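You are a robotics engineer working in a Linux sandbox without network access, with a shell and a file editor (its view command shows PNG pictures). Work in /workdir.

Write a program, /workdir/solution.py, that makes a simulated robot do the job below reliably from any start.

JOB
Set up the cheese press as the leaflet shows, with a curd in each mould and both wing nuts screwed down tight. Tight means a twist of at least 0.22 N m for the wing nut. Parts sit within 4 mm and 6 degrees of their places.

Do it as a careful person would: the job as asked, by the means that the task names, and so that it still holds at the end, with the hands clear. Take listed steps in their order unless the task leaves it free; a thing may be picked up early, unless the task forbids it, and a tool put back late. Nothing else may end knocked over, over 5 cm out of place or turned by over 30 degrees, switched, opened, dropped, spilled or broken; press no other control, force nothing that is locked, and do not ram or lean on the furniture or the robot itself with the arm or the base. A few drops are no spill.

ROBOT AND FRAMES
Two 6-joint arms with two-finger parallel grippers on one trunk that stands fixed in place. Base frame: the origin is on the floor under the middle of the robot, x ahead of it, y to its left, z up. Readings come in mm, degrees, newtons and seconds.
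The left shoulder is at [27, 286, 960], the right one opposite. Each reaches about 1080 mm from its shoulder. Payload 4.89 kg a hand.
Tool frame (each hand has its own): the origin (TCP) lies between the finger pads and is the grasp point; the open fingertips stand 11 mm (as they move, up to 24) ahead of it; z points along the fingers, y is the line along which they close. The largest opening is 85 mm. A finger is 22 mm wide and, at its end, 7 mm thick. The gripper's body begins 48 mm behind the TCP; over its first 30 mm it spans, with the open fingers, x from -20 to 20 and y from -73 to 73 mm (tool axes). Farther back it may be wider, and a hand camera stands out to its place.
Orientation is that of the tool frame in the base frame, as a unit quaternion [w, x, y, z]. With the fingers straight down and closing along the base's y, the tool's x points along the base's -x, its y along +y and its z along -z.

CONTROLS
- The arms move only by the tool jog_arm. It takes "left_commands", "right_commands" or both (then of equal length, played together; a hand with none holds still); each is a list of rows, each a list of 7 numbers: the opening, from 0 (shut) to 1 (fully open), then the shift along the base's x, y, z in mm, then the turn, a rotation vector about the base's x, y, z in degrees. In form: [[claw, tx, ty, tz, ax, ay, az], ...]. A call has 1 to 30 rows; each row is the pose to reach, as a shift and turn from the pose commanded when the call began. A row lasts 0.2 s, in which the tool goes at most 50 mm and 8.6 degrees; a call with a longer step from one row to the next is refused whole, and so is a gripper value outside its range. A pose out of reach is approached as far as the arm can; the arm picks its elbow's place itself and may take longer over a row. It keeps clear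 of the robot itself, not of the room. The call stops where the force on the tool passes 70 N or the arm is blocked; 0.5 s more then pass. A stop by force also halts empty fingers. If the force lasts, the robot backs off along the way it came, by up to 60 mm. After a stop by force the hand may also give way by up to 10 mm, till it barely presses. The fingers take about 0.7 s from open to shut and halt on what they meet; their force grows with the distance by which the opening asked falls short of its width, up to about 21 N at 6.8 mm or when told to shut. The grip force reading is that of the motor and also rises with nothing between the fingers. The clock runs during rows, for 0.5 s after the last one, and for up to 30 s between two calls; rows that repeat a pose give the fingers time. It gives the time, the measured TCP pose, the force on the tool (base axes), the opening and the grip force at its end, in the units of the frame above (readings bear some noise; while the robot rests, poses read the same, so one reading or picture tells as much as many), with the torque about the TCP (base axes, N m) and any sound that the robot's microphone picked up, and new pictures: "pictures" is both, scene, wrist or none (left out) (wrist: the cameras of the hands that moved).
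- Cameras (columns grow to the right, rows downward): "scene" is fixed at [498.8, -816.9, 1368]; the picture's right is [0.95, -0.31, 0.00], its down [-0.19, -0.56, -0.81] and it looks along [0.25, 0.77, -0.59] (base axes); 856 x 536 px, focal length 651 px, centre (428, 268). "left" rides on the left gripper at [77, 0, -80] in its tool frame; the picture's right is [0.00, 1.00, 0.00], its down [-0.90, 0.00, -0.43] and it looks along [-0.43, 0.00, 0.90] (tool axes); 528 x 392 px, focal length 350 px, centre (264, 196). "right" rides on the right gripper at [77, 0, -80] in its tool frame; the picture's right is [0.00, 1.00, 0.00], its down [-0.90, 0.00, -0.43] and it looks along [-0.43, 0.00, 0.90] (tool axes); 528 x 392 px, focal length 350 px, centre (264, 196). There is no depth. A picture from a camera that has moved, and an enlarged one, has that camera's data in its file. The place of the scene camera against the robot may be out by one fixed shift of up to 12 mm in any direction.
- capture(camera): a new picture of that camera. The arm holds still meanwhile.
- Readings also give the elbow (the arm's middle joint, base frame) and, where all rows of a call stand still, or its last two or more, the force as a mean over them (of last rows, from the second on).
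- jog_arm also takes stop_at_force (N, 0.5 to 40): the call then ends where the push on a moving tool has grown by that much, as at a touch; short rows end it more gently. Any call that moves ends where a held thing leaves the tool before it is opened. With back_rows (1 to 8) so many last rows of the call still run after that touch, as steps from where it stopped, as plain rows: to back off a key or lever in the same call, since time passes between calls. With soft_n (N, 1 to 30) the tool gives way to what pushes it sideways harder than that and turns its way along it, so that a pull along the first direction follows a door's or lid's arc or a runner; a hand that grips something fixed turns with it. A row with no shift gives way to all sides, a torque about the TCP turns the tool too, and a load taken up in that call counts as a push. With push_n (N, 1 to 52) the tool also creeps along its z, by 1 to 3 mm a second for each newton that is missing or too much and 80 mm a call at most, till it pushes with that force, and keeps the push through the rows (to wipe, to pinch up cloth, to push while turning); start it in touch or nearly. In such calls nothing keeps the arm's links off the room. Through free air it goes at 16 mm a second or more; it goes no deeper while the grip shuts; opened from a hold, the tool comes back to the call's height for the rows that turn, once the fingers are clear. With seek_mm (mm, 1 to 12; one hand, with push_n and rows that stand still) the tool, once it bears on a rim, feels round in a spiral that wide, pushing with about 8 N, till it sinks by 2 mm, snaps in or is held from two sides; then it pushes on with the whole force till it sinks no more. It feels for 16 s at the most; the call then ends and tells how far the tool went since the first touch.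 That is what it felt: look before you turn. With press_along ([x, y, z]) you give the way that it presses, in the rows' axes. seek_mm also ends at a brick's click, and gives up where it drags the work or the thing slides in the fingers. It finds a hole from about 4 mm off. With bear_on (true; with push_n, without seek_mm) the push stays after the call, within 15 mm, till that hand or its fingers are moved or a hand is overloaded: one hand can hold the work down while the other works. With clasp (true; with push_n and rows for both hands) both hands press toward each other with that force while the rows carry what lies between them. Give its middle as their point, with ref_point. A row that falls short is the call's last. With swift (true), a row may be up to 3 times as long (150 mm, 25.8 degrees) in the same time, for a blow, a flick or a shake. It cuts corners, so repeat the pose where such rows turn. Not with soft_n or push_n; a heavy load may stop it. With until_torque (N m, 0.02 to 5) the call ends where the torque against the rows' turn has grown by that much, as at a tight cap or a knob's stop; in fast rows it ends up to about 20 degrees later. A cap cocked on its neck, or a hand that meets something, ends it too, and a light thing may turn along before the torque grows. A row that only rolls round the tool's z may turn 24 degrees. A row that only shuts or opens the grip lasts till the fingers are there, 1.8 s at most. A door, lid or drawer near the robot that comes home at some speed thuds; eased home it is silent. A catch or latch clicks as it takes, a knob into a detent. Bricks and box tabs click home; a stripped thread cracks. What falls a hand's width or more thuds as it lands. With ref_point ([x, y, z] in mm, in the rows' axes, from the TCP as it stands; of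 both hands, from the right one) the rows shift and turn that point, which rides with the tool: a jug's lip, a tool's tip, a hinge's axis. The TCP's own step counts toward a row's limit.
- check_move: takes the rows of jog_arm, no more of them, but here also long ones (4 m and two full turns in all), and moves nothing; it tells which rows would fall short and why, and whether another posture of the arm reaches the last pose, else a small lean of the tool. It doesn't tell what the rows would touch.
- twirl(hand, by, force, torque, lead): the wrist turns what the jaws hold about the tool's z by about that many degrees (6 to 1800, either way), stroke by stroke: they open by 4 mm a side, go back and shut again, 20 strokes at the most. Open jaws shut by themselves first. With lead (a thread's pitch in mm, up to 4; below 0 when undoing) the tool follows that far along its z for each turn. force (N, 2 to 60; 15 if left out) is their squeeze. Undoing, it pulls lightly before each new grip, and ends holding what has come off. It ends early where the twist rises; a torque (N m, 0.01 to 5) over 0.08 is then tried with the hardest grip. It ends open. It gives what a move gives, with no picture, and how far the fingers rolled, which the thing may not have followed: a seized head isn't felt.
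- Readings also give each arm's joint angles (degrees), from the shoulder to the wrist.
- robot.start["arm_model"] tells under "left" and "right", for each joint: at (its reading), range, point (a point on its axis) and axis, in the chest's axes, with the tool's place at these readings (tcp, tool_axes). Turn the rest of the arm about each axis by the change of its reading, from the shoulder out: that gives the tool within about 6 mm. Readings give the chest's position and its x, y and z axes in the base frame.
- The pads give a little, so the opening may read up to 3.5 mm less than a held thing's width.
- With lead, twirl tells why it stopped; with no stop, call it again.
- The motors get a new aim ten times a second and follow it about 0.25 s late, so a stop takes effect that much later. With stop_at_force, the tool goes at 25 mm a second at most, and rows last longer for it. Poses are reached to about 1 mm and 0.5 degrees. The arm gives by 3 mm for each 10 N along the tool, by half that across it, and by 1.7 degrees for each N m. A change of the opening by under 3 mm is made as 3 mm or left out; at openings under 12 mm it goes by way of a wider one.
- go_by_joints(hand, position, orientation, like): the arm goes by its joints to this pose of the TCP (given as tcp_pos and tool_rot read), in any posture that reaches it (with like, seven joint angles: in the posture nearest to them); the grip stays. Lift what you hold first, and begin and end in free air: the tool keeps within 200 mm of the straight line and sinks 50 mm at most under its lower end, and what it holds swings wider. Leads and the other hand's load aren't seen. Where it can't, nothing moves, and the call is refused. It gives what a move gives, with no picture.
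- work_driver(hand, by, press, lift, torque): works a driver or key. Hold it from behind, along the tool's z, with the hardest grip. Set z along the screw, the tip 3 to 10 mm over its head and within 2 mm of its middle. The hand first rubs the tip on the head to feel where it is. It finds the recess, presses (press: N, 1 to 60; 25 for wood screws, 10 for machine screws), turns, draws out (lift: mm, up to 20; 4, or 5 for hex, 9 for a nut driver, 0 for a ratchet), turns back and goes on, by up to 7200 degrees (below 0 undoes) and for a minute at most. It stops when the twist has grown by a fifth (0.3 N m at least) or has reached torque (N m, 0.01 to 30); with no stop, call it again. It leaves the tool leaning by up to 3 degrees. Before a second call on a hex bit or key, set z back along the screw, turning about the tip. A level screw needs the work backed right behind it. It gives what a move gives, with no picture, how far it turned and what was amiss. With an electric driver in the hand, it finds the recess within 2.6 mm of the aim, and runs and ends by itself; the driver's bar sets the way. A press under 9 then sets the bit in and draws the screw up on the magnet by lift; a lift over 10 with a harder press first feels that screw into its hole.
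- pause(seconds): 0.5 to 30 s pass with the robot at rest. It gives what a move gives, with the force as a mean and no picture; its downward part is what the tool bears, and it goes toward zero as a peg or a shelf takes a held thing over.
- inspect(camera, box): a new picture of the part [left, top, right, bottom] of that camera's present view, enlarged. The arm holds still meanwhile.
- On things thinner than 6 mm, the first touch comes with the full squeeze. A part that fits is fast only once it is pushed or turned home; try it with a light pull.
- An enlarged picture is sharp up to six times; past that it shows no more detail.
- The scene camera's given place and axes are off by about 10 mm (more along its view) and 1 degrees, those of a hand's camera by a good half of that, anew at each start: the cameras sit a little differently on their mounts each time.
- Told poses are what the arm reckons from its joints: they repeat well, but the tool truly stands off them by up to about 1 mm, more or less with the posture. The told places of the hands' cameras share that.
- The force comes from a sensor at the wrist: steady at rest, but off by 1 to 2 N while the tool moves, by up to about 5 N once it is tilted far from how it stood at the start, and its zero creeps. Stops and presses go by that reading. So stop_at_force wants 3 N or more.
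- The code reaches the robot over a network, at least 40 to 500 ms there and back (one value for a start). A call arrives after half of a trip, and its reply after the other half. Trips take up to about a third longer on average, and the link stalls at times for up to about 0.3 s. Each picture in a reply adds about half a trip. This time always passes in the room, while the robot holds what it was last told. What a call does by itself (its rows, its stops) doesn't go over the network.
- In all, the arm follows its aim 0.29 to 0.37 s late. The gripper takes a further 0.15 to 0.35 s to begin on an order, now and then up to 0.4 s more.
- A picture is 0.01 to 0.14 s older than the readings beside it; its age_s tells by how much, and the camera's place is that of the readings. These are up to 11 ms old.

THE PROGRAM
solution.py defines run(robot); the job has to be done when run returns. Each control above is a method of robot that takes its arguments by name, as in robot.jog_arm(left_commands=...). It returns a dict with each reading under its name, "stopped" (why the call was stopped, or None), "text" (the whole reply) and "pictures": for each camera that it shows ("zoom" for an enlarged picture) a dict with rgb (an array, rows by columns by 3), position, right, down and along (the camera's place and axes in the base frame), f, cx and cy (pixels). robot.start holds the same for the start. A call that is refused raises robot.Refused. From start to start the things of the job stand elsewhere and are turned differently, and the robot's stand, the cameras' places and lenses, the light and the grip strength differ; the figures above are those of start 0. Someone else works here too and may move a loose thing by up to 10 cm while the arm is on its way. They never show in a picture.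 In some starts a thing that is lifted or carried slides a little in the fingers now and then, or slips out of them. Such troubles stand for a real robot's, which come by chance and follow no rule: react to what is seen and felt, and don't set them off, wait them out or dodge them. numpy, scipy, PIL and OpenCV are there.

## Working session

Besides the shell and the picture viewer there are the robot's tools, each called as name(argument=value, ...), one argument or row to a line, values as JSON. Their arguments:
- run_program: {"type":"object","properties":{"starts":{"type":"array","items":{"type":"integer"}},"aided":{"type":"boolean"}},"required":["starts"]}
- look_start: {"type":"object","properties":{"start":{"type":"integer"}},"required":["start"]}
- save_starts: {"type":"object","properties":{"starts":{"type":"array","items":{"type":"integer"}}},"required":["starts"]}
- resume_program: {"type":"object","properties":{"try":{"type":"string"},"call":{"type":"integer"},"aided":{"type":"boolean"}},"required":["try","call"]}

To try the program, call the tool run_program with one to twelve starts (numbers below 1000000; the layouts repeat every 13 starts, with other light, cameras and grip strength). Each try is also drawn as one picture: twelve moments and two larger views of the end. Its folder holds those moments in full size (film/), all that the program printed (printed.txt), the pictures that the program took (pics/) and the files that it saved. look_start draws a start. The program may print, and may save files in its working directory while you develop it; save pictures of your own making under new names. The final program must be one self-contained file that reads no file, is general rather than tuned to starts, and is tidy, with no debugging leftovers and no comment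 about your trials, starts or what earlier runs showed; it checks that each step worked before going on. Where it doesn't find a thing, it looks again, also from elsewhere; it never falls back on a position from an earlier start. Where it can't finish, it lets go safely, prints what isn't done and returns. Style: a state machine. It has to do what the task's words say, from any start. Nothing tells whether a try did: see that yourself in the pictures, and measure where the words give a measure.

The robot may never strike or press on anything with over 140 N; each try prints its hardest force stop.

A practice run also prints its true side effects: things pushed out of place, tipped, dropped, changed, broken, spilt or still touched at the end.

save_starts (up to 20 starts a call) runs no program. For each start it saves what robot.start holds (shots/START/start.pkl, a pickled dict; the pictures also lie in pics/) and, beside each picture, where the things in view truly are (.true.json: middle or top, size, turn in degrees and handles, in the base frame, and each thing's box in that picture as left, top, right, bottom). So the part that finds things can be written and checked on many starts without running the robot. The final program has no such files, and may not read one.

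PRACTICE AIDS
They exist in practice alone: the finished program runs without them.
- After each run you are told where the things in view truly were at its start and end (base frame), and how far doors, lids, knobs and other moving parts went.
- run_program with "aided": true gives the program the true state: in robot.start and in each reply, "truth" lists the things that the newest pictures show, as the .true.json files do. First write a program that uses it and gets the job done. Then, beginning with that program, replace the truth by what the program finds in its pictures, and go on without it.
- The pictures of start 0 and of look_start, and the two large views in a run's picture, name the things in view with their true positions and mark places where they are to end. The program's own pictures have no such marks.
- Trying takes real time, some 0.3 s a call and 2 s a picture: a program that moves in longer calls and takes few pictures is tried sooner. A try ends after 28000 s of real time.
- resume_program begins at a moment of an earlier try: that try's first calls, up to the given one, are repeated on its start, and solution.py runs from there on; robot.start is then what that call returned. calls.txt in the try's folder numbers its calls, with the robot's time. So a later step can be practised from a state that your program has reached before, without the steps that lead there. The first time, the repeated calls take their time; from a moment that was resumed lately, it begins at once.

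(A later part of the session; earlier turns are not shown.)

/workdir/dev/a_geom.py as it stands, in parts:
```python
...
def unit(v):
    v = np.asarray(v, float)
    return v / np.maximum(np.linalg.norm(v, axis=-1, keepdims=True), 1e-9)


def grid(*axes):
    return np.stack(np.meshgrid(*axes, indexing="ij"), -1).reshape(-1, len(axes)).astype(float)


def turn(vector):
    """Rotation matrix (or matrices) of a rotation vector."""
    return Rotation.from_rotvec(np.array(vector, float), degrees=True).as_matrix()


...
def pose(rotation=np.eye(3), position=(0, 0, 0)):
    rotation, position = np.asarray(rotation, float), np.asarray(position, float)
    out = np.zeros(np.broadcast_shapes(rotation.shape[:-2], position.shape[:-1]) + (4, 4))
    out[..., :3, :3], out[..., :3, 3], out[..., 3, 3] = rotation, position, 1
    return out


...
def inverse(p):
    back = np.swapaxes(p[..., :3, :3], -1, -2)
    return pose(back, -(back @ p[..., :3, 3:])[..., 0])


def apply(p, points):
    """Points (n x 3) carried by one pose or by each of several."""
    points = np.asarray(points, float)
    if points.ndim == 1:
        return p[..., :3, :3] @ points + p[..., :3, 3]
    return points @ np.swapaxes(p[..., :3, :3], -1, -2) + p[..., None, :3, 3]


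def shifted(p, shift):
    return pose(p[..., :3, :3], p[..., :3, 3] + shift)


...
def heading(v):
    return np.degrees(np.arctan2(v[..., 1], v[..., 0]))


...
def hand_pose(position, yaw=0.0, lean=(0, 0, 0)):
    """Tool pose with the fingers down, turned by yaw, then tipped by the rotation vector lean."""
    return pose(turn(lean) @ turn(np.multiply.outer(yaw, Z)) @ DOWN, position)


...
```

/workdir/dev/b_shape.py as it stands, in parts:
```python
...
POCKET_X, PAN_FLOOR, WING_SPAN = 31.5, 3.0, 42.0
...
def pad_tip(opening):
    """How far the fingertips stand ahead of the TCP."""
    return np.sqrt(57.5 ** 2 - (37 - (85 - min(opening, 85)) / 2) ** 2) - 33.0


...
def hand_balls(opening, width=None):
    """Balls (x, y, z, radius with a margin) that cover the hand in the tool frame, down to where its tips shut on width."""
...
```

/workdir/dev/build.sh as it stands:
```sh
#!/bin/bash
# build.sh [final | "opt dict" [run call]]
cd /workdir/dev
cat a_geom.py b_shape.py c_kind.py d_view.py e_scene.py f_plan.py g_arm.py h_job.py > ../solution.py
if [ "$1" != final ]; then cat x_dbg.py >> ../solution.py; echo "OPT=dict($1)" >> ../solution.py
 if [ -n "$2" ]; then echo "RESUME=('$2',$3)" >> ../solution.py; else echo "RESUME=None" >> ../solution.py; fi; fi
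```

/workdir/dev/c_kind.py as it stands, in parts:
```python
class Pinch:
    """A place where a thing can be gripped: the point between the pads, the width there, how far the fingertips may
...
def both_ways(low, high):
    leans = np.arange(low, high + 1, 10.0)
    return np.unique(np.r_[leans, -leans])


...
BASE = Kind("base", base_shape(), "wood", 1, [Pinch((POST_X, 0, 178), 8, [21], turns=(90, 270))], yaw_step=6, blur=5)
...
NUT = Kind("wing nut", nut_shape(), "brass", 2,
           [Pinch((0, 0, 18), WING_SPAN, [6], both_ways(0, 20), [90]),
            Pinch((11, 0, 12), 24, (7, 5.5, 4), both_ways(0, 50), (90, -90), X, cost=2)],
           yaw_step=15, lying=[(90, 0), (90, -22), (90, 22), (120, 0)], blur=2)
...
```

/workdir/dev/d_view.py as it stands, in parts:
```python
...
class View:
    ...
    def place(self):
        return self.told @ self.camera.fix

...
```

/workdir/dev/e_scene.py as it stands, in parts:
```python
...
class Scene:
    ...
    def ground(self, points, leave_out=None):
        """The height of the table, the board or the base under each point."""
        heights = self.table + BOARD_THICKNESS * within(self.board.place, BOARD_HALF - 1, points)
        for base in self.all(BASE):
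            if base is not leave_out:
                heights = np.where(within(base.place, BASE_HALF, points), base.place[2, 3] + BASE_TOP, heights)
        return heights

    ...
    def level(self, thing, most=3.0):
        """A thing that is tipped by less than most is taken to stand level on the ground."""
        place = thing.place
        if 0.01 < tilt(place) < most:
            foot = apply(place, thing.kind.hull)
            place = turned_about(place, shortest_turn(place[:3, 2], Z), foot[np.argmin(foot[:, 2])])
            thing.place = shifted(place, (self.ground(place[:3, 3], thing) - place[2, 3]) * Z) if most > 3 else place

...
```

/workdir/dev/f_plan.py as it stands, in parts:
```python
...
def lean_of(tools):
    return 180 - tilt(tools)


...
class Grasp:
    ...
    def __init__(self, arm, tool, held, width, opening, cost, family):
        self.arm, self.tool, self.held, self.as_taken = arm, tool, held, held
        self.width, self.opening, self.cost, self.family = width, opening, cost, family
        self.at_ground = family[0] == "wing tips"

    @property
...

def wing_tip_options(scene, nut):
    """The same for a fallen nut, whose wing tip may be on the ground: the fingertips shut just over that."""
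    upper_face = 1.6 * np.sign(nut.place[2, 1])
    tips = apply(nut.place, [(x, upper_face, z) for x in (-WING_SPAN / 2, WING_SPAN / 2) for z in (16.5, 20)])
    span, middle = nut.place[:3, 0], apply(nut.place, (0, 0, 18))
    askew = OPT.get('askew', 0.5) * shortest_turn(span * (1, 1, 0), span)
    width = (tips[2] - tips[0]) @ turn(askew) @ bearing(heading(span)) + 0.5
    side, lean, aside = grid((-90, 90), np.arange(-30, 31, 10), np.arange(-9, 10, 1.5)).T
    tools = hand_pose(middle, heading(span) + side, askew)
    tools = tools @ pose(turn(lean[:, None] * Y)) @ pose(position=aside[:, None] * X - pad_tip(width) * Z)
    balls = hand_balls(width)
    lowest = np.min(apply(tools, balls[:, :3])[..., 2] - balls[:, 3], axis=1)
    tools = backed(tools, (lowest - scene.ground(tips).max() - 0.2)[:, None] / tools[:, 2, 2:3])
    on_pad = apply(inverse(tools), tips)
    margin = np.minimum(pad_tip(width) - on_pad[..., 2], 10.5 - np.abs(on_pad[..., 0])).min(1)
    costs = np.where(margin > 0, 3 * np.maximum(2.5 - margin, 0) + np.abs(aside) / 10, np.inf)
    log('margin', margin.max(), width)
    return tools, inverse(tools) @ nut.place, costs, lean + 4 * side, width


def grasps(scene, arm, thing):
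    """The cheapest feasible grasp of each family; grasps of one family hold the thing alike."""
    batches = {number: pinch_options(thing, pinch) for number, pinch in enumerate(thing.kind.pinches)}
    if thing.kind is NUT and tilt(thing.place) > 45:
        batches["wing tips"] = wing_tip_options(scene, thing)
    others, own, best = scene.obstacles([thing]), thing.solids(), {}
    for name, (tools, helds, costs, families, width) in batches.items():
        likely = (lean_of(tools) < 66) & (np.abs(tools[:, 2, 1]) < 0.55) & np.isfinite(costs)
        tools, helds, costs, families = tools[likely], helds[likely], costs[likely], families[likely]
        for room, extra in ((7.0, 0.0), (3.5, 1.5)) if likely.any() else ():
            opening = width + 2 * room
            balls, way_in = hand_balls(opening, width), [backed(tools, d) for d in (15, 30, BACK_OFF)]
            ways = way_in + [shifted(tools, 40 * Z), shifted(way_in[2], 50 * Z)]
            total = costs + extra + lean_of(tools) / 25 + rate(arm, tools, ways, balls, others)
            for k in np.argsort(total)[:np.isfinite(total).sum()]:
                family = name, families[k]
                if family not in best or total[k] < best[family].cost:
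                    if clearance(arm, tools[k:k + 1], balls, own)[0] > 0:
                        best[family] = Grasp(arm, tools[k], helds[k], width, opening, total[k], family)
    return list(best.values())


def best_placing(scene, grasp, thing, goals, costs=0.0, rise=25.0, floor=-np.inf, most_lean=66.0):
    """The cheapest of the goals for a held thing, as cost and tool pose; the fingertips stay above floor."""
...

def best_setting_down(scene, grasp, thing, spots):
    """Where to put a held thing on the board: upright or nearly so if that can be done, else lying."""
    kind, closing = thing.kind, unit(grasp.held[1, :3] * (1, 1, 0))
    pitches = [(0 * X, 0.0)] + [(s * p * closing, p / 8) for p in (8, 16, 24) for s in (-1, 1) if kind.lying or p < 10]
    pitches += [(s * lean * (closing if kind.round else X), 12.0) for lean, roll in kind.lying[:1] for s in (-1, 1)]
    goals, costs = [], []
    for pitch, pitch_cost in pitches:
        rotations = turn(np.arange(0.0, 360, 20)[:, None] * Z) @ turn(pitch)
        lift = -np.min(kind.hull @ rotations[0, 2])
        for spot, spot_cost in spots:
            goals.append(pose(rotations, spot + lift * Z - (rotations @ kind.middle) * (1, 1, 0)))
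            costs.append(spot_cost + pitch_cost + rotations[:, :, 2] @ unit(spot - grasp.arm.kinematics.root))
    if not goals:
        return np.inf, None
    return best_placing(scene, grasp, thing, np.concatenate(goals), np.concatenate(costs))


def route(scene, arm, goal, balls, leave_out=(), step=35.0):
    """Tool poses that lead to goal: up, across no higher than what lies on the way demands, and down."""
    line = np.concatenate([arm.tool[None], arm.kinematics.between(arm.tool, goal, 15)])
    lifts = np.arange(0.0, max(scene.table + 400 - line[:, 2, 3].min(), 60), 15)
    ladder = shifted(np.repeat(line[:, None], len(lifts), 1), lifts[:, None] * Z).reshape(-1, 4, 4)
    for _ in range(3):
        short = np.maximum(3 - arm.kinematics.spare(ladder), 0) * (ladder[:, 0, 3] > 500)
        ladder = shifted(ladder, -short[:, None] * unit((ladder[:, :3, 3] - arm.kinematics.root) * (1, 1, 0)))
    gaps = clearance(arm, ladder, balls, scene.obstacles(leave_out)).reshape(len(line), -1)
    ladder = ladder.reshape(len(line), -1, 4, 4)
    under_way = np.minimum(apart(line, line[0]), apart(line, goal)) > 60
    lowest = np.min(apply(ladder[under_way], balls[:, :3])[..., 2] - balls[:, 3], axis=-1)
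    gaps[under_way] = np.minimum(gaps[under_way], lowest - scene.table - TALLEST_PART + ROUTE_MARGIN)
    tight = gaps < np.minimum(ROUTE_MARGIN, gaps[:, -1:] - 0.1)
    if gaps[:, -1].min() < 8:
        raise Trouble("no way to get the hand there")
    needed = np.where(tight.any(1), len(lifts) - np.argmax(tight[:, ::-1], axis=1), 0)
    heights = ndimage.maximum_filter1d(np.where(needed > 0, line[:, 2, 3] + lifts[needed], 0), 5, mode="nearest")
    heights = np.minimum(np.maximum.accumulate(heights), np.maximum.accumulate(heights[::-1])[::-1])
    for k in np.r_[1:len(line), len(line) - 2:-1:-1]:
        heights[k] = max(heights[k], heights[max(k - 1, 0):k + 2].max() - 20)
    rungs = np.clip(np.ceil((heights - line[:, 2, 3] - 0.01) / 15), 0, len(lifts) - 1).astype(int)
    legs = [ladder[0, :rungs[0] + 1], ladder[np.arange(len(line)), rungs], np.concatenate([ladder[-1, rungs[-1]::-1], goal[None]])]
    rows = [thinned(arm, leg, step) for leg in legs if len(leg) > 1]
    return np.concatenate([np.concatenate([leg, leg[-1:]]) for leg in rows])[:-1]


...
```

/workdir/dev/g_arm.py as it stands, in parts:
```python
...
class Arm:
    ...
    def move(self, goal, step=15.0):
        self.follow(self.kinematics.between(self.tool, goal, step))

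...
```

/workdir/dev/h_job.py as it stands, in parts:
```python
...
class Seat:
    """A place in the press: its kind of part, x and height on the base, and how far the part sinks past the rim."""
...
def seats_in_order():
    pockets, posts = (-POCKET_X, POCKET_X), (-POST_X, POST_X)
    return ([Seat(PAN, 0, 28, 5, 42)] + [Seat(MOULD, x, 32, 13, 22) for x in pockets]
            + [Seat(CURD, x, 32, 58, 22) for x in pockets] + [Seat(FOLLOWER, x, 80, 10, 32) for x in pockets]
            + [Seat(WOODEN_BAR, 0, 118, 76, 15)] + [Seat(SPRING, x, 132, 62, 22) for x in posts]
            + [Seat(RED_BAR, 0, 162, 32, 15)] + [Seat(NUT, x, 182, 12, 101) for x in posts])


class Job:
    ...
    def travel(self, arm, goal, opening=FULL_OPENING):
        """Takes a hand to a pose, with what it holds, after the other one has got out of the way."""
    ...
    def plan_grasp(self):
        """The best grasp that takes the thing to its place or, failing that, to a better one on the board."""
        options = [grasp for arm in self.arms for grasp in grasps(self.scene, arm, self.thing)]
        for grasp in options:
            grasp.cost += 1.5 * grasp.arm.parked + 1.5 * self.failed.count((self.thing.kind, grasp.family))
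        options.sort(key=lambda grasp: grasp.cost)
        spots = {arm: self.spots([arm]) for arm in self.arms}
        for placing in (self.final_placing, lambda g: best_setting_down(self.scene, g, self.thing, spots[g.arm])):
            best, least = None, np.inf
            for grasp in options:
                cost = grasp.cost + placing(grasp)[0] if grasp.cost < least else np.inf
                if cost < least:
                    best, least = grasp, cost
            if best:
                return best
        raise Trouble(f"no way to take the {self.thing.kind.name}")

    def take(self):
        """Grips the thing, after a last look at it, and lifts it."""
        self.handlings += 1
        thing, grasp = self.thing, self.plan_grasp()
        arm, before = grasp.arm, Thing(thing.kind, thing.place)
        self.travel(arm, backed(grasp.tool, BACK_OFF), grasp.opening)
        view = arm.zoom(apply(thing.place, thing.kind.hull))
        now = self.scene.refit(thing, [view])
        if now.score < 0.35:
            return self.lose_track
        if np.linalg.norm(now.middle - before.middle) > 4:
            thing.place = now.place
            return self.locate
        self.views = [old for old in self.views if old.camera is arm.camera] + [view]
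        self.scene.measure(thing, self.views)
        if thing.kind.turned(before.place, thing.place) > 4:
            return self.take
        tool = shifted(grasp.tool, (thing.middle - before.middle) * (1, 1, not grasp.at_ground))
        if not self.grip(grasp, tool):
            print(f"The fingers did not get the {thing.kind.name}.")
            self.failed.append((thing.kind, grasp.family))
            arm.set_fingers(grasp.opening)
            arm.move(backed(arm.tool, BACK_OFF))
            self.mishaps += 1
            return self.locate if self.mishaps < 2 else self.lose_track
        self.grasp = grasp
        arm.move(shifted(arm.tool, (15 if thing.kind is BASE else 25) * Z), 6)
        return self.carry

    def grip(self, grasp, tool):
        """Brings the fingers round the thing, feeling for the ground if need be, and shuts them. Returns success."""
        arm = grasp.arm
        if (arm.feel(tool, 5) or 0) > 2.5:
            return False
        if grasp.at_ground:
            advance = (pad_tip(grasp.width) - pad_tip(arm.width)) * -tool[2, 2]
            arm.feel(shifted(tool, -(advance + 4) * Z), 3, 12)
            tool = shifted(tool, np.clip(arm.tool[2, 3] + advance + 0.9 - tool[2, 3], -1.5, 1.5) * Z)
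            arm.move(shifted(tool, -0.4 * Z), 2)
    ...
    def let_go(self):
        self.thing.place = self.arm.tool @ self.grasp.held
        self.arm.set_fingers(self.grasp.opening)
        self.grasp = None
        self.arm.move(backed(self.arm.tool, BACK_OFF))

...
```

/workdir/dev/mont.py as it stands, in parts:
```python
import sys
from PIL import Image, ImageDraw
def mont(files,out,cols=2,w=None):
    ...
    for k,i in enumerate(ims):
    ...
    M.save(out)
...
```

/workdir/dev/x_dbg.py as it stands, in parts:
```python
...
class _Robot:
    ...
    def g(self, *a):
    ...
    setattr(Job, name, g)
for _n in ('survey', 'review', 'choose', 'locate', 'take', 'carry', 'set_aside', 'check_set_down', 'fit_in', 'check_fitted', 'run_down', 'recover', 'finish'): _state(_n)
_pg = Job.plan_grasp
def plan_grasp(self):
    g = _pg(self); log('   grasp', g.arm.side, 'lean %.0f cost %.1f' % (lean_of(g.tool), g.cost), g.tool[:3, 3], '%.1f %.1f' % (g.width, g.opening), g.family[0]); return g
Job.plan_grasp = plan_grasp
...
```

resume_program(
  try="012_start0",
  call=244,
  aided=true,
)

```text
start 0: the program ran to its end; ended at 644 s after 39 calls; force stops 0; side effects: cp nut1 is still touched; picture: runs/017_start0/film.png
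truly, at the start (base frame, mm): cheese press base middle [823.0, -83.0, 839.0], turned -164.0 degrees; whey pan middle [896.0, 125.0, 750.0], turned -88.0 degrees; cheese mould middle [696.0, 168.0, 771.0], turned 144.0 degrees; fresh curd middle [703.0, 61.0, 766.0], turned 173.0 degrees; press follower middle [780.0, 248.0, 761.0], turned 16.0 degrees; press spring middle [702.0, -288.0, 757.0], turned 72.0 degrees; cheese mould middle [806.0, 131.0, 771.0], turned 131.0 degrees; fresh curd middle [710.0, 252.0, 766.0], turned 100.0 degrees; press follower middle [906.0, 273.0, 761.0], turned 161.0 degrees; press spring middle [950.0, -280.0, 757.0], turned 129.0 degrees; wooden press bar middle [826.0, -352.0, 758.0], turned -88.0 degrees; red top bar middle [906.0, -349.0, 757.0], turned -88.0 degrees; wing nut middle [690.0, -407.0, 751.0], turned 97.0 degrees; wing nut middle [753.0, -380.0, 751.0], turned -142.0 degrees; blue work board middle [798.0, -98.0, 740.0], turned -88.0 degrees
truly, at the end (base frame, mm): cheese press base middle [755.0, -106.0, 839.0], turned 60.0 degrees; wing nut middle [689.0, -403.0, 751.0], turned 97.0 degrees; wing nut middle [702.0, -300.0, 776.0], turned -78.0 degrees; blue work board middle [798.0, -98.0, 740.0], turned -88.0 degrees
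)); log('   hold', self.arm.width, _S['ff']); self.look_at_held()
                  ~~~~~~~~~~~~~~~~^^^^^^^^^^^^
  File "solution.py", line 1998, in f
    if _S['calls'] > OPT.get('stop', 1e9): raise KeyError('stop')
                                           ^^^^^^^^^^^^^^^^^^^^^^
KeyError: 'stop'
```

```bash
cd /workdir/runs/017_start0 && cut -c1-200 log.txt | grep -v '^  ' | head -50
```

```text
[244 0s] LOCATE wing nut [ 752.8 -380.2  750.7]
[248 524s]    fit#1 wing nut 0.84/0.85 moved [ 2.7  2.  -0.9] 19.9 tilt 90.2 z 8.5 ERR [-0.4 -0.2 -1.1] tilt 90
[248 524s] TAKE wing nut [ 755.6 -378.2  749.9]
[248 524s] margin 0.4668549117426224 42.11862088584346
[248 524s] margin 0.4668549117426224 42.11862088584346
[248 524s]    grasp right lean 19 cost 3.6 [ 751.8 -381.   769.7] 24.0 38.0 1
[250 528s]    fit#2 wing nut 0.85/0.88 moved [ 0.1 -0.1  0.2] 1.0 tilt 89.4 z 8.5 ERR [-0.3 -0.3 -0.9] tilt 90
[250 528s]    fit#3 wing nut 0.83/0.84 moved [ 0.1 -0.1  0.1] 1.0 tilt 89.3 z 8.3 ERR [-0.4 -0.3 -1.1] tilt 90
[251 532s]    feel left None [0.2 0.5 0.5]
[252 533s]    fingers 0 23.7 N 20.8 Tz 0.01 [-0.5  0.3  0.7]
[254 546s]    hold 23.7 {'left': 0.1, 'right': 20.4}
[255 546s]    held#4 wing nut 0.84 [-0.4 -0.5 -0.7] [-0.4 -0.2 -3.7] | 0.72 [-7.2 -0.1  7.9] [ 1.5 -7.3 -1.3] ERR [-0.3 -0.5 -1.1] tilt 88
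[256 557s]    hold 23.7 {'left': 0.0, 'right': 21.4}
[257 557s]    held#5 wing nut 0.83 [-0.4 -0.5 -0.7] [-0.3 -0.1 -3.6] | 0.70 [-7.3 -0.1  8. ] [ 0.9 -7.4 -0.8] ERR [-0.3 -0.5 -1.1] tilt 88
[258 567s]    hold 23.7 {'left': 0.0, 'right': 21.2}
[259 567s]    held#6 wing nut 0.84 [-0.4 -0.5 -0.7] [-0.3 -0.  -3.8] | 0.70 [-7.4 -0.2  8. ] [ 1.1 -7.7 -0.7] ERR [-0.3 -0.5 -1.1] tilt 88
[260 578s]    hold 23.7 {'left': 0.1, 'right': 21.2}
[261 578s]    held#7 wing nut 0.81 [-0.4 -0.5 -0.7] [-0.1 -0.1 -3.9] | 0.68 [-7.3 -0.2  8. ] [ 1.2 -7.4 -1.3] ERR [ 0.6 -0.5 -1.1] tilt 88
[262 589s]    hold 23.7 {'left': 0.1, 'right': 20.8}
[263 589s]    held#8 wing nut 0.82 [-0.4 -0.6 -0.7] [-0.1 -0.1 -4.1] | 0.68 [-7.4 -0.2  8. ] [ 0.9 -7.8 -0.9] ERR [ 0.6 -0.5 -1.1] tilt 88
[264 600s]    hold 23.7 {'left': 0.0, 'right': 20.6}
[265 600s]    held#9 wing nut 0.85 [-0.4 -0.6 -0.7] [-0.2 -0.1 -4.2] | 0.68 [-7.3 -0.2  7.8] [ 0.7 -7.5 -1. ] ERR [ 0.6 -0.5 -1.1] tilt 88
[265 600s] CARRY wing nut [ 754.6 -377.5  775.9]
[266 600s]    held#10 wing nut 0.84 [-0.4 -0.6 -0.7] [-0.1 -0.1 -4. ] | 0.67 [-7.4 -0.2  7.9] [ 0.1 -7.8 -0.4] ERR [ 0.6 -0.4 -1.1] tilt 88
[266 600s] SET_ASIDE wing nut [ 754.6 -377.4  775.9]
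[268 605s]    held#11 wing nut 0.88 [-0.2 -0.5 -0.9] [-1.3  0.5 -4.5] | 0.74 [-9.1 -0.1 10.4] [ 2.  -8.9 -1.9] ERR [-0.1  0.6 -0.1] tilt 90
[269 607s]    feel left 8.6 [-0.6 -0.8 -0.4]
[270 608s]    fingers 38 38.5 N 0.1 Tz 0.01 [-0.3 -0.3 -0.1]
[271 610s] CHECK_SET_DOWN wing nut [ 701.7 -303.6  751.4]
[273 613s]    fit#12 wing nut 0.86/0.89 moved [-0.8  3.5 -0.3] 17.9 tilt 89.4 z 9.5 ERR [-0.2 -0.1  0.1] tilt 90
[273 613s] LOCATE wing nut [ 700.8 -300.1  751.1]
[277 620s]    fit#13 wing nut 0.86/0.87 moved [ 0.4 -0.1 -0.9] 2.7 tilt 90.8 z 9.0 ERR [ 0.2 -0.2 -0.8] tilt 90
[277 620s] TAKE wing nut [ 701.2 -300.2  750.2]
[277 620s] margin 0.7984087383200489 42.12516401160835
[277 620s] margin 0.7984087383200489 42.12516401160835
[277 620s]    grasp right lean 1 cost 3.4 [ 702.7 -310.8  774. ] 24.0 38.0 1
[279 626s]    fit#14 wing nut 0.89/0.92 moved [ 0.2 -0.2 -0.3] 1.4 tilt 89.7 z 8.5 ERR [ 0.5 -0.4 -1. ] tilt 90
[279 626s]    fit#15 wing nut 0.86/0.87 moved [ 0.1 -0.   0. ] 0.3 tilt 90.8 z 8.9 ERR [ 0.3 -0.3 -0.8] tilt 90
[280 630s]    feel left None [-0.2 -0.8 -0.7]
[281 631s]    fingers 0 23.7 N 20.4 Tz 0.01 [ 0.  -0.6 -0.6]
[283 644s] Traceback (most recent call last):
KeyError: 'stop'
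```

```bash
cd /workdir/runs && ls 016_start0/pics | head -20; python3 ../dev/mont.py /tmp/m.png 2 640 016_start0/ov/004.jpg 014_start0/ov/017.jpg 017_start0/ov/004.jpg 017_start0/ov/012.jpg
```

```text
285_zoom.json
285_zoom.png
287_zoom.json
287_zoom.png
289_zoom.json
289_zoom.png
292_zoom.json
292_zoom.png
300_zoom.json
300_zoom.png
306_right.json
306_right.png
308_right.json
308_right.png
310_right.json
310_right.png
312_right.json
312_right.png
314_right.json
314_right.png
```

View /tmp/m.png

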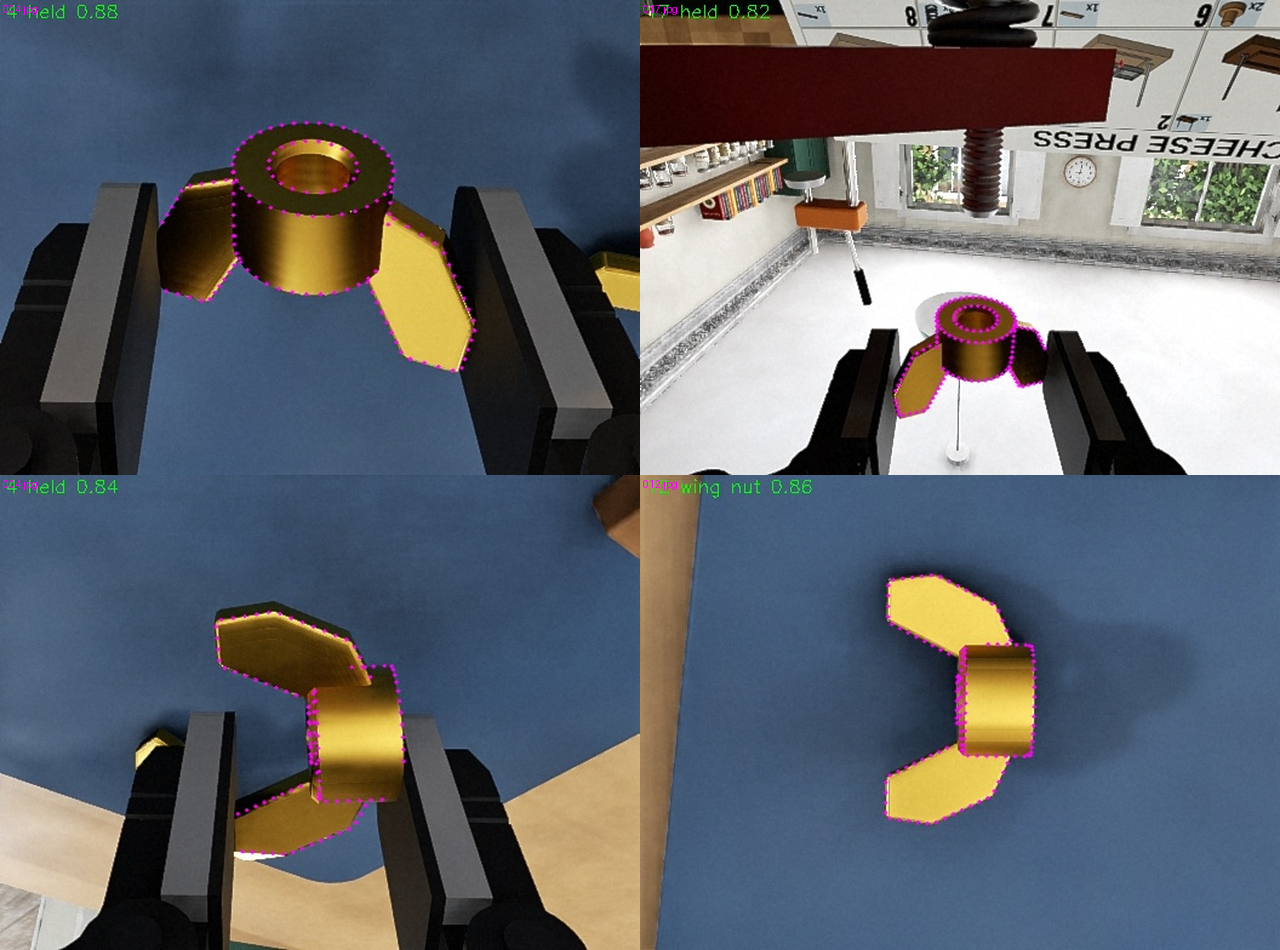

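```bash
cd /workdir/dev && python3 - <<'E'
def sub(f, old, new):
    s=open(f).read(); assert s.count(old)==1, (f, old, s.count(old)); open(f,'w').write(s.replace(old,new))
s=open('f_plan.py').read()
old=s[s.index("def wing_tip_options"):s.index("def grasps(")]
new='''def wing_tip_options(scene, nut):
    """The same for a fallen nut, whose wing tip is on the ground: the jaws shut level, with their tips just over it."""
    upper_face = 1.6 * np.sign(nut.place[2, 1])
    tips = apply(nut.place, [(x, upper_face, z) for x in (-WING_SPAN / 2, WING_SPAN / 2) for z in (16.5, 20)])
    width = np.linalg.norm((tips[2] - tips[0])[:2]) + 0.5
    side, lean, aside = grid((-90, 90), np.arange(-40, 41, 10), np.arange(-9, 10, 1.5)).T
    tools = hand_pose(apply(nut.place, (0, 0, 18)), heading(nut.place[:3, 0]) + side)
    tools = tools @ pose(turn(lean[:, None] * Y)) @ pose(position=aside[:, None] * X - pad_tip(width) * Z)
    balls = hand_balls(width)
    lowest = np.min(apply(tools, balls[:, :3])[..., 2] - balls[:, 3], axis=1)
    tools = shifted(tools, (scene.ground(tips).max() + 0.2 - lowest)[:, None] * Z)
    on_pad = apply(inverse(tools), tips)
    margin = np.minimum(pad_tip(width) - on_pad[..., 2], 10.5 - np.abs(on_pad[..., 0])).min(1)
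    costs = np.where(margin > 0.8, 3 * np.maximum(2.5 - margin, 0) + np.abs(aside) / 10, np.inf)
    return tools, inverse(tools) @ nut.place, costs, lean + 4 * side, width


'''
sub('f_plan.py',old,new)
sub('f_plan.py','''        self.at_ground = family[0] == "wing tips"
''','''        self.at_ground, self.release = family[0] == "wing tips", None
''')
s=open('f_plan.py').read()
old=s[s.index("def best_setting_down"):s.index("def route(")]
new='''def best_setting_down(scene, grasp, thing, spots):
    """Where to put a held thing on the board: upright or nearly so if that can be done, else lying."""
    kind, closing = thing.kind, unit(grasp.held[1, :3] * (1, 1, 0))
    steepest = 32 if kind is NUT else 24 if kind.lying else 8
    pitches = [(pitch * closing, abs(pitch) / 8) for pitch in range(-steepest, steepest + 1, 8)]
    if kind.lying and not grasp.at_ground:
        pitches += [(pitch * (closing if kind.round else X), 12.0) for pitch in (-90, 90)]
    goals, costs = [], []
    for pitch, pitch_cost in pitches:
        rotations = turn(np.arange(0.0, 360, 20)[:, None] * Z) @ turn(pitch)
        lift = -np.min(kind.hull @ rotations[0, 2])
        for spot, spot_cost in spots:
            goals.append(pose(rotations, spot + lift * Z - (rotations @ kind.middle) * (1, 1, 0)))
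            top_away = rotations[:, :, 2] @ unit(spot - grasp.arm.kinematics.root)
            costs.append(spot_cost + pitch_cost + (1 - top_away if kind is NUT else top_away))
    if not goals:
        return np.inf, None
    return best_placing(scene, grasp, thing, np.concatenate(goals), np.concatenate(costs))


'''
sub('f_plan.py',old,new)
sub('h_job.py',"[Seat(NUT, x, 182, 12, 101) for x in posts]","[Seat(NUT, x, 182, 12, 22) for x in posts]")
sub('c_kind.py',"Pinch((0, 0, 18), WING_SPAN, [6], both_ways(0, 20), [90])","Pinch((0, 0, 18), WING_SPAN, [10], both_ways(0, 20), [90])")
sub('h_job.py','''            best, least = None, np.inf
            for grasp in options:
                cost = grasp.cost + placing(grasp)[0] if grasp.cost < least else np.inf
                if cost < least:
                    best, least = grasp, cost
''','''            best, least = None, np.inf
            for grasp in options:
                cost, grasp.release = placing(grasp) if grasp.cost < least else (np.inf, None)
                if grasp.cost + cost < least:
                    best, least = grasp, grasp.cost + cost
''')
sub('h_job.py','''        self.grasp = grasp
        arm.move(shifted(arm.tool, (15 if thing.kind is BASE else 25) * Z), 6)
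        return self.carry
''','''        self.grasp = grasp
        if grasp.at_ground:
            return self.stand_up
        arm.move(shifted(arm.tool, (15 if thing.kind is BASE else 25) * Z), 6)
        return self.carry

    def stand_up(self):
        """Puts a fallen nut on its foot. It creeps out of a grip at the very fingertips, so this is one move."""
        self.travel(self.arm, shifted(self.grasp.release, 1.0 * Z))
        self.let_go()
        self.scene.level(self.thing, 40)
        return self.check_set_down
''')
sub('x_dbg.py',"'carry', 'set_aside',","'carry', 'stand_up', 'set_aside',")
sub('x_dbg.py',"g.family[0]); return g","g.family[0], 'release lean %.0f' % lean_of(g.release), g.release[:3, 3]); return g")
E
./build.sh "probe=30" 012_start0 244
```

```text
(no output)
```

resume_program(
  try="012_start0",
  call=244,
  aided=true,
)

```text
start 0: the program ran to its end; ended at 934 s after 253 calls; force stops 0; side effects: none; picture: runs/018_start0/film.png
truly, at the start (base frame, mm): cheese press base middle [823.0, -83.0, 839.0], turned -164.0 degrees; whey pan middle [896.0, 125.0, 750.0], turned -88.0 degrees; cheese mould middle [696.0, 168.0, 771.0], turned 144.0 degrees; fresh curd middle [703.0, 61.0, 766.0], turned 173.0 degrees; press follower middle [780.0, 248.0, 761.0], turned 16.0 degrees; press spring middle [702.0, -288.0, 757.0], turned 72.0 degrees; cheese mould middle [806.0, 131.0, 771.0], turned 131.0 degrees; fresh curd middle [710.0, 252.0, 766.0], turned 100.0 degrees; press follower middle [906.0, 273.0, 761.0], turned 161.0 degrees; press spring middle [950.0, -280.0, 757.0], turned 129.0 degrees; wooden press bar middle [826.0, -352.0, 758.0], turned -88.0 degrees; red top bar middle [906.0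, -349.0, 757.0], turned -88.0 degrees; wing nut middle [690.0, -407.0, 751.0], turned 97.0 degrees; wing nut middle [753.0, -380.0, 751.0], turned -142.0 degrees; blue work board middle [798.0, -98.0, 740.0], turned -88.0 degrees
truly, at the end (base frame, mm): cheese press base middle [754.0, -106.0, 839.0], turned 60.0 degrees; whey pan middle [754.0, -107.0, 778.0], turned -120.0 degrees; cheese mould middle [769.0, -80.0, 803.0], turned 69.0 degrees; press follower middle [738.0, -134.0, 841.0], turned 61.0 degrees; press spring middle [799.0, -29.0, 885.0], turned -89.0 degrees; cheese mould middle [738.0, -134.0, 803.0], turned 101.0 degrees; press follower middle [769.0, -80.0, 841.0], turned 57.0 degrees; press spring middle [710.0, -183.0, 900.0], turned 69.0 degrees; wooden press bar middle [755.0, -107.0, 870.0], turned -120.0 degrees; red top bar middle [754.0, -105.0, 913.0], turned 60.0 degrees; wing nut middle [709.0, -183.0, 939.0], turned 105.0 degrees; wing nut middle [800.0, -28.0, 925.0], turned -91.0 degrees; blue work board middle [798.0, -98.0, 740.0], turned -88.0 degrees; cheese press leaflet middle [1080.0, -8.0, 863.0], turned -88.0 degrees
placed 13 tight 0 troubles 28 reviews 3 handlings 16 real 701
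```

```bash
cd /workdir/runs/018_start0 && cut -c1-170 log.txt | grep -v '^  ' | head -75
```

```text
[244 0s] LOCATE wing nut [ 752.8 -380.2  750.7]
[248 524s]    fit#1 wing nut 0.84/0.85 moved [ 2.8  2.  -0.8] 19.9 tilt 90.2 z 8.5 ERR [-0.4 -0.2 -1.1] tilt 90
[248 524s] TAKE wing nut [ 755.6 -378.2  749.9]
[248 524s]    grasp right lean 0 cost 2.4 [ 751.8 -373.4  765.1] 40.1 54.1 wing tips release lean 58 [ 693.2 -308.7  769.6]
[250 528s]    fit#2 wing nut 0.79/0.81 moved [ 0.  -0.1  0.4] 1.2 tilt 89.1 z 8.7 ERR [-0.4 -0.3 -0.7] tilt 90
[250 528s]    fit#3 wing nut 0.80/0.81 moved [ 0.  -0.1  0.1] 0.3 tilt 90.0 z 8.6 ERR [-0.4 -0.2 -1. ] tilt 90
[251 532s]    feel left None [-0.8 -0.9 -0.4]
[252 534s]    feel left 2.8 [-0.3 -0.1  0.7]
[254 537s]    fingers 0 40.3 N 20.4 Tz 0.00 [ 0.  -0.2  0.5]
[254 537s] STAND_UP wing nut [ 755.6 -378.2  750. ]
[256 544s]    fingers 54 54.1 N 0.1 Tz 0.20 [-1.6 -2.  -2.3]
[257 546s] CHECK_SET_DOWN wing nut [ 694.7 -307.6  753.3]
[259 550s]    fit#4 wing nut 0.55/0.80 moved [ 0.1  0.8 -0. ] 1.7 tilt 0.0 z -0.0 ERR [-0.2  0.2 -0.7] tilt 0
[259 550s] LOCATE wing nut [ 694.8 -306.8  753.3]
[261 552s]    fit#5 wing nut 0.56/0.79 moved [ 0.1  0.1 -0. ] 0.1 tilt 0.0 z -0.1 ERR [-0.1  0.2 -0.7] tilt 0
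[261 552s] TAKE wing nut [ 694.9 -306.8  753.3]
[261 552s]    grasp right lean 0 cost 0.0 [ 694.9 -306.8  771.7] 42.0 56.0 0 release lean 0 [800.2 -28.2 953.7]
[263 554s]    fit#6 wing nut 0.60/0.81 moved [-0.2 -0.3 -0. ] 0.3 tilt 0.0 z -0.1 ERR [-0.4 -0.1 -0.8] tilt 0
[263 554s]    fit#7 wing nut 0.59/0.79 moved [-0.1 -0.2 -0. ] 0.6 tilt 0.0 z -0.1 ERR [-0.2  0.1 -0.8] tilt 0
[264 558s]    feel left None [ 0.1 -0.3 -0.4]
[265 560s]    fingers 0 41.6 N 20.5 Tz 0.01 [ 0.2 -0.6  0. ]
[266 562s] CARRY wing nut [ 694.8 -306.9  753.2]
[267 562s]    held#8 wing nut 0.83 [ 0.1 -0.1 -0.1] [-0.9 -1.7 -0.9] | 0.82 [-0.2 -0.1  0.2] [-0.8 -1.5 -0.9] ERR [-0.   0.5 -0.9] tilt 0
[269 572s] FIT_IN wing nut [ 694.  -306.5  778.1]
[270 572s]    fit#9 base 0.82/0.84 moved [0.3 0.1 0. ] 0.0 tilt 0.0 z -0.1 ERR [ 0.2  0.  -0.7] tilt 0
[271 572s]    held#10 wing nut 0.90 [ 0.1  0.1 -0.1] [ 0.4 -2.  -0.1] | 0.88 [-0.2  0.1  0.3] [ 0.9 -1.7  0.4] ERR [ 0.2 -0.4 -1.4] tilt 2
[271 572s]    post#11 0.96 42 [-0.2 -0.1 -0. ] [0.3 0.3]
[273 577s]    feel left None [-0.7 -1.3  3.3]
[274 579s]    fingers 56 56.4 N 0.1 Tz 0.01 [-0.3 -1.2 -0.8]
[275 581s] CHECK_FITTED wing nut [800.3 -28.2 935.2]
[276 581s]    fit#12 wing nut 0.33/0.76 moved [ 0.2  0.  -0. ] 1.2 tilt 0.1 z 181.8 ERR [ 0.4 -0.2  0.1] tilt 0
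[276 581s] LOCATE wing nut [ 689.7 -406.4  750.6]
[280 589s]    fit#13 wing nut 0.86/0.87 moved [-0.6  3.2  0. ] 19.1 tilt 90.2 z 9.2 ERR [ 0.1 -0.3 -0.4] tilt 90
[280 589s] TAKE wing nut [ 689.1 -403.3  750.6]
[280 589s]    grasp right lean 0 cost 2.4 [ 695.1 -402.5  765.1] 40.1 54.1 wing tips release lean 58 [ 681.9 -413.6  769.3]
[282 596s]    fit#14 wing nut 0.79/0.82 moved [0.5 0.1 0.1] 2.0 tilt 88.6 z 9.0 ERR [ 0.6 -0.2 -0.3] tilt 90
[282 596s]    fit#15 wing nut 0.82/0.82 moved [ 0.1  0.  -0.2] 0.1 tilt 90.3 z 9.0 ERR [ 0.2 -0.3 -0.6] tilt 90
[283 600s]    feel left None [-0.7 -0.3 -0.3]
[284 602s]    feel left 3.2 [-0.2 -1.  -0.4]
[286 605s]    fingers 0 40.8 N 20.9 Tz -0.02 [-0.8 -0.8  1.1]
[286 605s] STAND_UP wing nut [ 689.2 -403.3  750.4]
[288 611s]    fingers 54 54.1 N 0.0 Tz 0.24 [-1.5 -2.3 -2.2]
[289 612s] CHECK_SET_DOWN wing nut [ 683.  -413.   753.3]
[291 616s]    fit#16 wing nut 0.38/0.80 moved [-3.2  2.4 -0. ] 18.7 tilt 0.0 z -0.0 ERR [-0.3  0.4 -0.7] tilt 0
[291 616s] ** The wing nut is not where it was.
[291 616s] REVIEW wing nut [ 683.  -413.   753.3]
[323 679s]    search base 1 [('0.57', [754.0, -106.0, 838.0], 0)]
[323 679s]    fit#17 base 0.80/0.80 moved [-0.7  0.2  0. ] 0.1 tilt 0.1 z -0.1 ERR [-0.5  0.2 -0.7] tilt 0
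[323 679s]    fit#18 base 0.80/0.80 moved [ 0. -0. -0.] 0.0 tilt 0.1 z -0.1 ERR [-0.5  0.3 -0.7] tilt 0
[323 679s]    search wing nut 1 [('0.65', [680.0, -411.0, 753.0], 0)]
[323 679s] LOCATE wing nut [ 679.7 -410.5  753.1]
[325 689s]    fit#19 wing nut 0.58/0.84 moved [ 0.2 -0.3  0. ] 0.1 tilt 0.0 z -0.2 ERR [-0.1  0.2 -0.9] tilt 0
[325 689s] TAKE wing nut [ 679.9 -410.8  753.1]
[325 689s]    grasp right lean 0 cost 0.0 [ 679.9 -410.8  771.6] 42.0 56.0 0 release lean 0 [ 709.6 -183.7  953.7]
[327 693s]    fit#20 wing nut 0.73/0.80 moved [ 0.   0.3 -0. ] 0.3 tilt 0.0 z -0.2 ERR [-0.1  0.5 -0.9] tilt 0
[327 693s]    fit#21 wing nut 0.73/0.81 moved [ 0.   0.2 -0.1] 0.0 tilt 0.0 z -0.3 ERR [-0.1  0.4 -1. ] tilt 0
[328 697s]    feel left None [-0.6 -0.6 -0.2]
[329 699s]    fingers 0 41.6 N 20.7 Tz -0.02 [-0.6 -0.5 -0.2]
[330 701s] CARRY wing nut [ 679.9 -410.6  753. ]
[331 701s]    held#22 wing nut 0.86 [0.1 0.  0.1] [-0.5  1.3 -0.4] | 0.81 [-0.5  0.1  0.9] [-0.4  2.3 -0.4] ERR [ 0.   0.3 -1. ] tilt 0
[332 707s] FIT_IN wing nut [ 680.  -410.7  778. ]
[333 707s]    fit#23 base 0.83/0.86 moved [ 0.2  0.1 -0. ] 0.0 tilt 0.1 z -0.1 ERR [-0.4  0.3 -0.7] tilt 0
[334 707s]    held#24 wing nut 0.89 [0.1 0.  0.2] [ 0.  -0.8  0.2] | 0.90 [ 0.7  0.  -0.5] [ 0.  -1.2  0.2] ERR [ 0.3 -0.  -1.4] tilt 1
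[334 707s]    post#25 0.98 44 [ 0.1 -0.1  0. ] [0.4 0.2]
[336 712s]    feel left None [-1.1 -1.   3.2]
[337 714s]    fingers 56 56.4 N 0.0 Tz 0.00 [ 0.  -0.7 -0.8]
[338 715s] CHECK_FITTED wing nut [ 709.9 -183.8  935.2]
[339 715s]    fit#26 wing nut 0.50/0.81 moved [-0.3 -0.2 -0.1] 0.2 tilt 0.1 z 181.8 ERR [-0.4 -0.   0.1] tilt 0
[339 715s] RUN_DOWN  
[341 720s]    fit#27 wing nut 0.33/0.77 moved [ 0.1 -0.5 -1.5] 0.1 tilt 0.0 z 180.3 ERR [-0.2 -0.3 -1.3] tilt 0
[342 724s]    feel left None [-0.9 -0.7  0. ]
[343 724s]    fit#28 wing nut 0.45/0.77 moved [ 0.1 -0.  -1.5] 0.9 tilt 0.0 z 180.4 ERR [-0.3  0.2 -1.3] tilt 0
[345 727s]    fingers 0 42.1 N 20.5 Tz 0.03 [-0.9 -0.3 -0.5]
[346 730s]    roll 180 did 180.3 z 956.8 T 0.10 -0.15 0.04 [-2.2 -1.5  0.3] w 42.1
[347 731s]    fingers 56 55.6 N 0.0 Tz 0.01 [-1.1 -0.9 -0.4]
```

```bash
cd /workdir/runs/018_start0 && cut -c1-150 log.txt | grep -v '^  ' | sed -n '76,400p' | grep -E "roll|fit#|\*\*|stop" | awk 'NR<=75' 
```

```text
[349 734s]    fit#29 wing nut 0.47/0.80 moved [-0.7 -0.6  0.3] 0.0 tilt 0.0 z 180.7 ERR [ 0.  -0.3  0. ] tilt 0
[352 740s]    roll 180 did 180.1 z 956.6 T 0.18 -0.05 0.02 [-0.3 -0.9 -0.7] w 42.1
[355 744s]    fit#30 wing nut 0.43/0.78 moved [ 0.1  0.1 -1. ] 0.1 tilt 0.0 z 179.7 ERR [ 0.1 -0.3 -1. ] tilt 0
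[357 749s]    roll 180 did 180.3 z 956.3 T 0.02 -0.11 0.04 [-0.6  0.6  2.8] w 42.1
[360 753s]    fit#31 wing nut 0.42/0.78 moved [ 0.   0.  -0.6] 0.1 tilt 0.0 z 179.1 ERR [ 0.2 -0.3 -0.5] tilt 0
[363 759s]    roll 180 did 180.3 z 955.5 T 0.05 -0.12 0.03 [-3.5 -0.3  2.9] w 42.1
[366 763s]    fit#32 wing nut 0.42/0.78 moved [-0.1 -0.1 -0.6] 0.4 tilt 0.0 z 178.5 ERR [ 0.1 -0.4 -1.1] tilt 0
[368 768s]    roll 180 did 180.3 z 954.3 T 0.02 -0.01 0.04 [-1.8  2.6  1.8] w 42.1
[371 772s]    fit#33 wing nut 0.40/0.77 moved [ 0.8 -0.6  0.1] 0.8 tilt 0.0 z 178.6 ERR [ 0.9 -0.9 -0. ] tilt 0
[374 779s]    roll 180 did 179.7 z 954.5 T 0.00 -0.14 0.02 [-1.1 -0.3 -0.7] w 42.1
[377 783s]    fit#34 wing nut 0.38/0.78 moved [ 1.  -0.9 -0. ] 1.0 tilt 0.0 z 178.5 ERR [ 1.1 -1.2  0.8] tilt 0
[380 789s]    roll 180 did 180.4 z 955.3 T -0.15 0.08 0.02 [0.6 0.7 3.2] w 41.6
[383 793s]    fit#35 wing nut 0.35/0.79 moved [ 0.1  0.  -2.4] 0.9 tilt 0.0 z 176.1 ERR [ 0.2 -0.4 -1.5] tilt 0
[386 800s]    roll 180 did 179.9 z 954.9 T -0.19 0.04 0.02 [0.6 0.6 0.3] w 41.6
[389 803s]    fit#36 wing nut 0.33/0.79 moved [ 0.1 -0.1 -2.7] 0.6 tilt 0.0 z 175.9 ERR [ 0.2 -0.4 -0.8] tilt 0
[391 808s]    roll 180 did 180.0 z 954.0 T 0.12 -0.08 0.03 [ 0.2 -0.5  0.2] w 41.6
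[394 812s]    fit#37 wing nut 0.33/0.78 moved [ 0.1 -0.  -3.3] 0.7 tilt 0.0 z 175.2 ERR [ 0.2 -0.4 -0.4] tilt 0
[397 819s]    roll 180 did 180.4 z 955.0 T 0.07 -0.10 0.03 [-0.6 -0.5  2.4] w 41.1
[400 823s]    fit#38 wing nut 0.31/0.74 moved [ 0.2 -0.  -4.1] 1.0 tilt 0.0 z 174.4 ERR [ 0.2 -0.4 -1.2] tilt 0
[403 829s]    roll 180 did 179.8 z 955.6 T -0.08 0.00 0.03 [ 2.4 -0.8  2.6] w 40.8
[406 834s]    fit#39 wing nut 0.32/0.76 moved [-0.  -0.2 -3.6] 0.4 tilt 0.0 z 174.9 ERR [ 0.  -0.6  0.3] tilt 0
[408 839s]    roll 180 did 179.9 z 954.2 T -0.06 -0.05 0.01 [-0.6  1.  -0.2] w 41.1
[411 842s]    fit#40 wing nut 0.31/0.75 moved [ 0.  -0.2 -4.8] 0.0 tilt 0.0 z 173.8 ERR [ 0.1 -0.6 -0.9] tilt 0
[414 848s]    roll 180 did 180.3 z 954.8 T -0.01 -0.21 -0.02 [-1.   0.   2.5] w 40.8
[417 852s]    fit#41 wing nut 0.35/0.72 moved [ 1.1 -1.  -3.4] 1.2 tilt 0.0 z 175.1 ERR [ 1.2 -1.4  1.4] tilt 0
[420 858s]    roll 180 did 179.8 z 954.9 T 0.03 -0.07 0.00 [-0.6 -0.3  0. ] w 40.8
[423 862s]    fit#42 wing nut 0.29/0.36 moved [ 0.  -0.  -1.4] 3.5 tilt 0.0 z 177.1 ERR [ 0.1 -0.4  4.4] tilt 0
[425 868s]    roll 180 did 180.0 z 954.2 T 0.10 -0.13 0.04 [-1.  -0.8  2.3] w 40.8
[428 872s]    fit#43 wing nut 0.28/0.36 moved [ 0.  -0.  -2.1] 3.8 tilt 0.0 z 176.4 ERR [ 0.1 -0.4  3.8] tilt 0
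[431 879s]    roll 180 did 179.8 z 955.2 T 0.16 -0.08 0.07 [-0.7 -1.   2.3] w 40.3
[434 882s]    fit#44 wing nut 0.29/0.37 moved [ 0.1 -0.  -2.5] 3.5 tilt 0.0 z 176.0 ERR [ 0.2 -0.4  4.4] tilt 0
[437 889s]    stop: stopped in row 10 (right hand): the torque grew by the amount asked; the commanded pose is [-1.2, -0.2, 6.2] w 0.0 
[437 889s]    roll 180 did 137.0 z 959.1 T 0.10 -0.16 -0.03 [-1.2 -0.2  6.2] w 0.0
[438 891s]    stop: stopped in row 3 (right hand): the held thing left the tool; the commanded pose is now the [0.0, -0.3, 0.4] w 0.0 
[438 891s]    roll 6 did 4.4 z 959.2 T 0.04 -0.07 0.02 [ 0.  -0.3  0.4] w 0.0
[439 892s]    roll 6 did 5.7 z 959.2 T 0.03 -0.12 -0.01 [-0.9 -0.3 -0.5] w 0.0
[440 893s]    roll 6 did 6.4 z 959.2 T 0.12 -0.09 0.01 [-0.6 -0.8  0. ] w 0.0
[441 894s]    roll 6 did 5.8 z 959.3 T 0.05 0.06 0.00 [ 0.2 -0.4  0.3] w 0.0
[442 896s]    roll 6 did 5.9 z 959.4 T 0.15 -0.10 0.00 [-0.7 -1.1 -0.8] w 0.0
[443 897s]    roll 6 did 6.1 z 959.5 T 0.12 -0.10 0.00 [-0.7 -0.9 -0.7] w 0.0
[444 898s]    roll 6 did 5.9 z 959.3 T 0.01 -0.12 -0.01 [-0.9  0.   0.1] w 0.0
[445 900s]    roll 6 did 6.0 z 959.3 T 0.03 -0.11 0.00 [-0.8 -0.2 -0.3] w 0.0
[446 901s]    roll 6 did 5.9 z 959.4 T 0.15 -0.14 -0.01 [-0.9 -1.2 -0.1] w 0.0
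[447 902s]    roll 6 did 6.2 z 959.1 T 0.07 -0.11 0.01 [-1.3 -0.7  1.4] w 0.0
[448 904s]    roll 6 did 6.0 z 959.1 T 0.11 -0.09 -0.01 [-0.7 -0.9 -0.8] w 0.0
[449 905s]    roll 6 did 6.2 z 959.2 T 0.05 -0.15 -0.01 [-1.1 -0.4 -0.4] w 0.0
[450 906s]    roll 6 did 5.5 z 959.2 T 0.14 -0.05 0.00 [-0.4 -0.9 -0.7] w 0.0
[451 908s]    roll 6 did 6.0 z 959.3 T 0.04 -0.03 0.00 [-0.3 -0.2 -1. ] w 0.0
[452 909s]    roll 6 did 6.1 z 959.2 T 0.10 -0.03 0.00 [-0.3 -0.8 -0.1] w 0.0
[453 910s]    roll 6 did 6.2 z 959.4 T 0.19 -0.17 -0.01 [-1.3 -1.3 -0.1] w 0.0
[454 912s]    roll 6 did 5.9 z 959.3 T 0.07 -0.07 -0.01 [-0.5 -0.5 -0.7] w 0.0
[455 913s]    roll 6 did 6.2 z 959.4 T 0.06 -0.04 0.00 [-0.3 -0.5 -0.1] w 0.0
[456 914s]    roll 6 did 5.9 z 959.5 T 0.07 -0.10 0.00 [-0.7 -0.5 -0.6] w 0.0
[457 915s]    roll 6 did 6.0 z 959.1 T 0.04 -0.13 0.00 [-0.7 -0.3  0. ] w 0.0
[458 917s]    roll 6 did 5.8 z 959.2 T 0.06 -0.03 -0.01 [-0.3 -0.4 -0.2] w 0.0
[459 918s]    roll 6 did 6.2 z 959.3 T 0.04 -0.09 -0.01 [-0.7 -0.3 -0.7] w 0.0
[460 920s]    roll 6 did 5.9 z 959.4 T 0.08 -0.08 -0.01 [-0.6 -0.5 -0.1] w 0.0
[461 921s]    roll 6 did 5.9 z 959.4 T 0.02 -0.06 0.00 [-0.4 -0.2 -0.8] w 0.0
[462 922s]    roll 6 did 6.0 z 959.5 T 0.08 -0.09 0.00 [-0.7 -0.6 -0.2] w 0.0
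[463 923s]    roll 6 did 5.1 z 959.0 T 0.07 -0.03 0.01 [-0.3  0.4  1.1] w 0.0
[464 924s]    roll 6 did -0.0 z 959.1 T 0.05 -0.02 0.01 [-0.4 -0.5 -0.4] w 0.0
[465 925s]    roll 6 did 0.0 z 959.2 T 0.04 -0.10 -0.01 [-0.8 -0.3 -0.5] w 0.0
[466 926s]    roll 6 did 0.0 z 959.3 T 0.13 -0.03 -0.02 [-0.8  0.   0. ] w 0.0
[467 928s]    roll 6 did 0.5 z 959.8 T 0.10 -0.11 -0.02 [-0.7 -0.3  0.2] w 0.0
[469 931s] ** Trouble: row 1 steps farther than a row can; nothing moved
[469 931s] ** Trouble: row 1 steps farther than a row can; nothing moved
[469 931s] ** Trouble: row 1 steps farther than a row can; nothing moved
[469 931s] ** Trouble: row 1 steps farther than a row can; nothing moved
[469 931s] ** Trouble: row 1 steps farther than a row can; nothing moved
[469 931s] ** Trouble: row 1 steps farther than a row can; nothing moved
[469 931s] ** Trouble: row 1 steps farther than a row can; nothing moved
[469 931s] ** Trouble: row 1 steps farther than a row can; nothing moved
[469 931s] ** Trouble: row 1 steps farther than a row can; nothing moved
[469 931s] ** Trouble: row 1 steps farther than a row can; nothing moved
[469 931s] ** Trouble: row 1 steps farther than a row can; nothing moved
```

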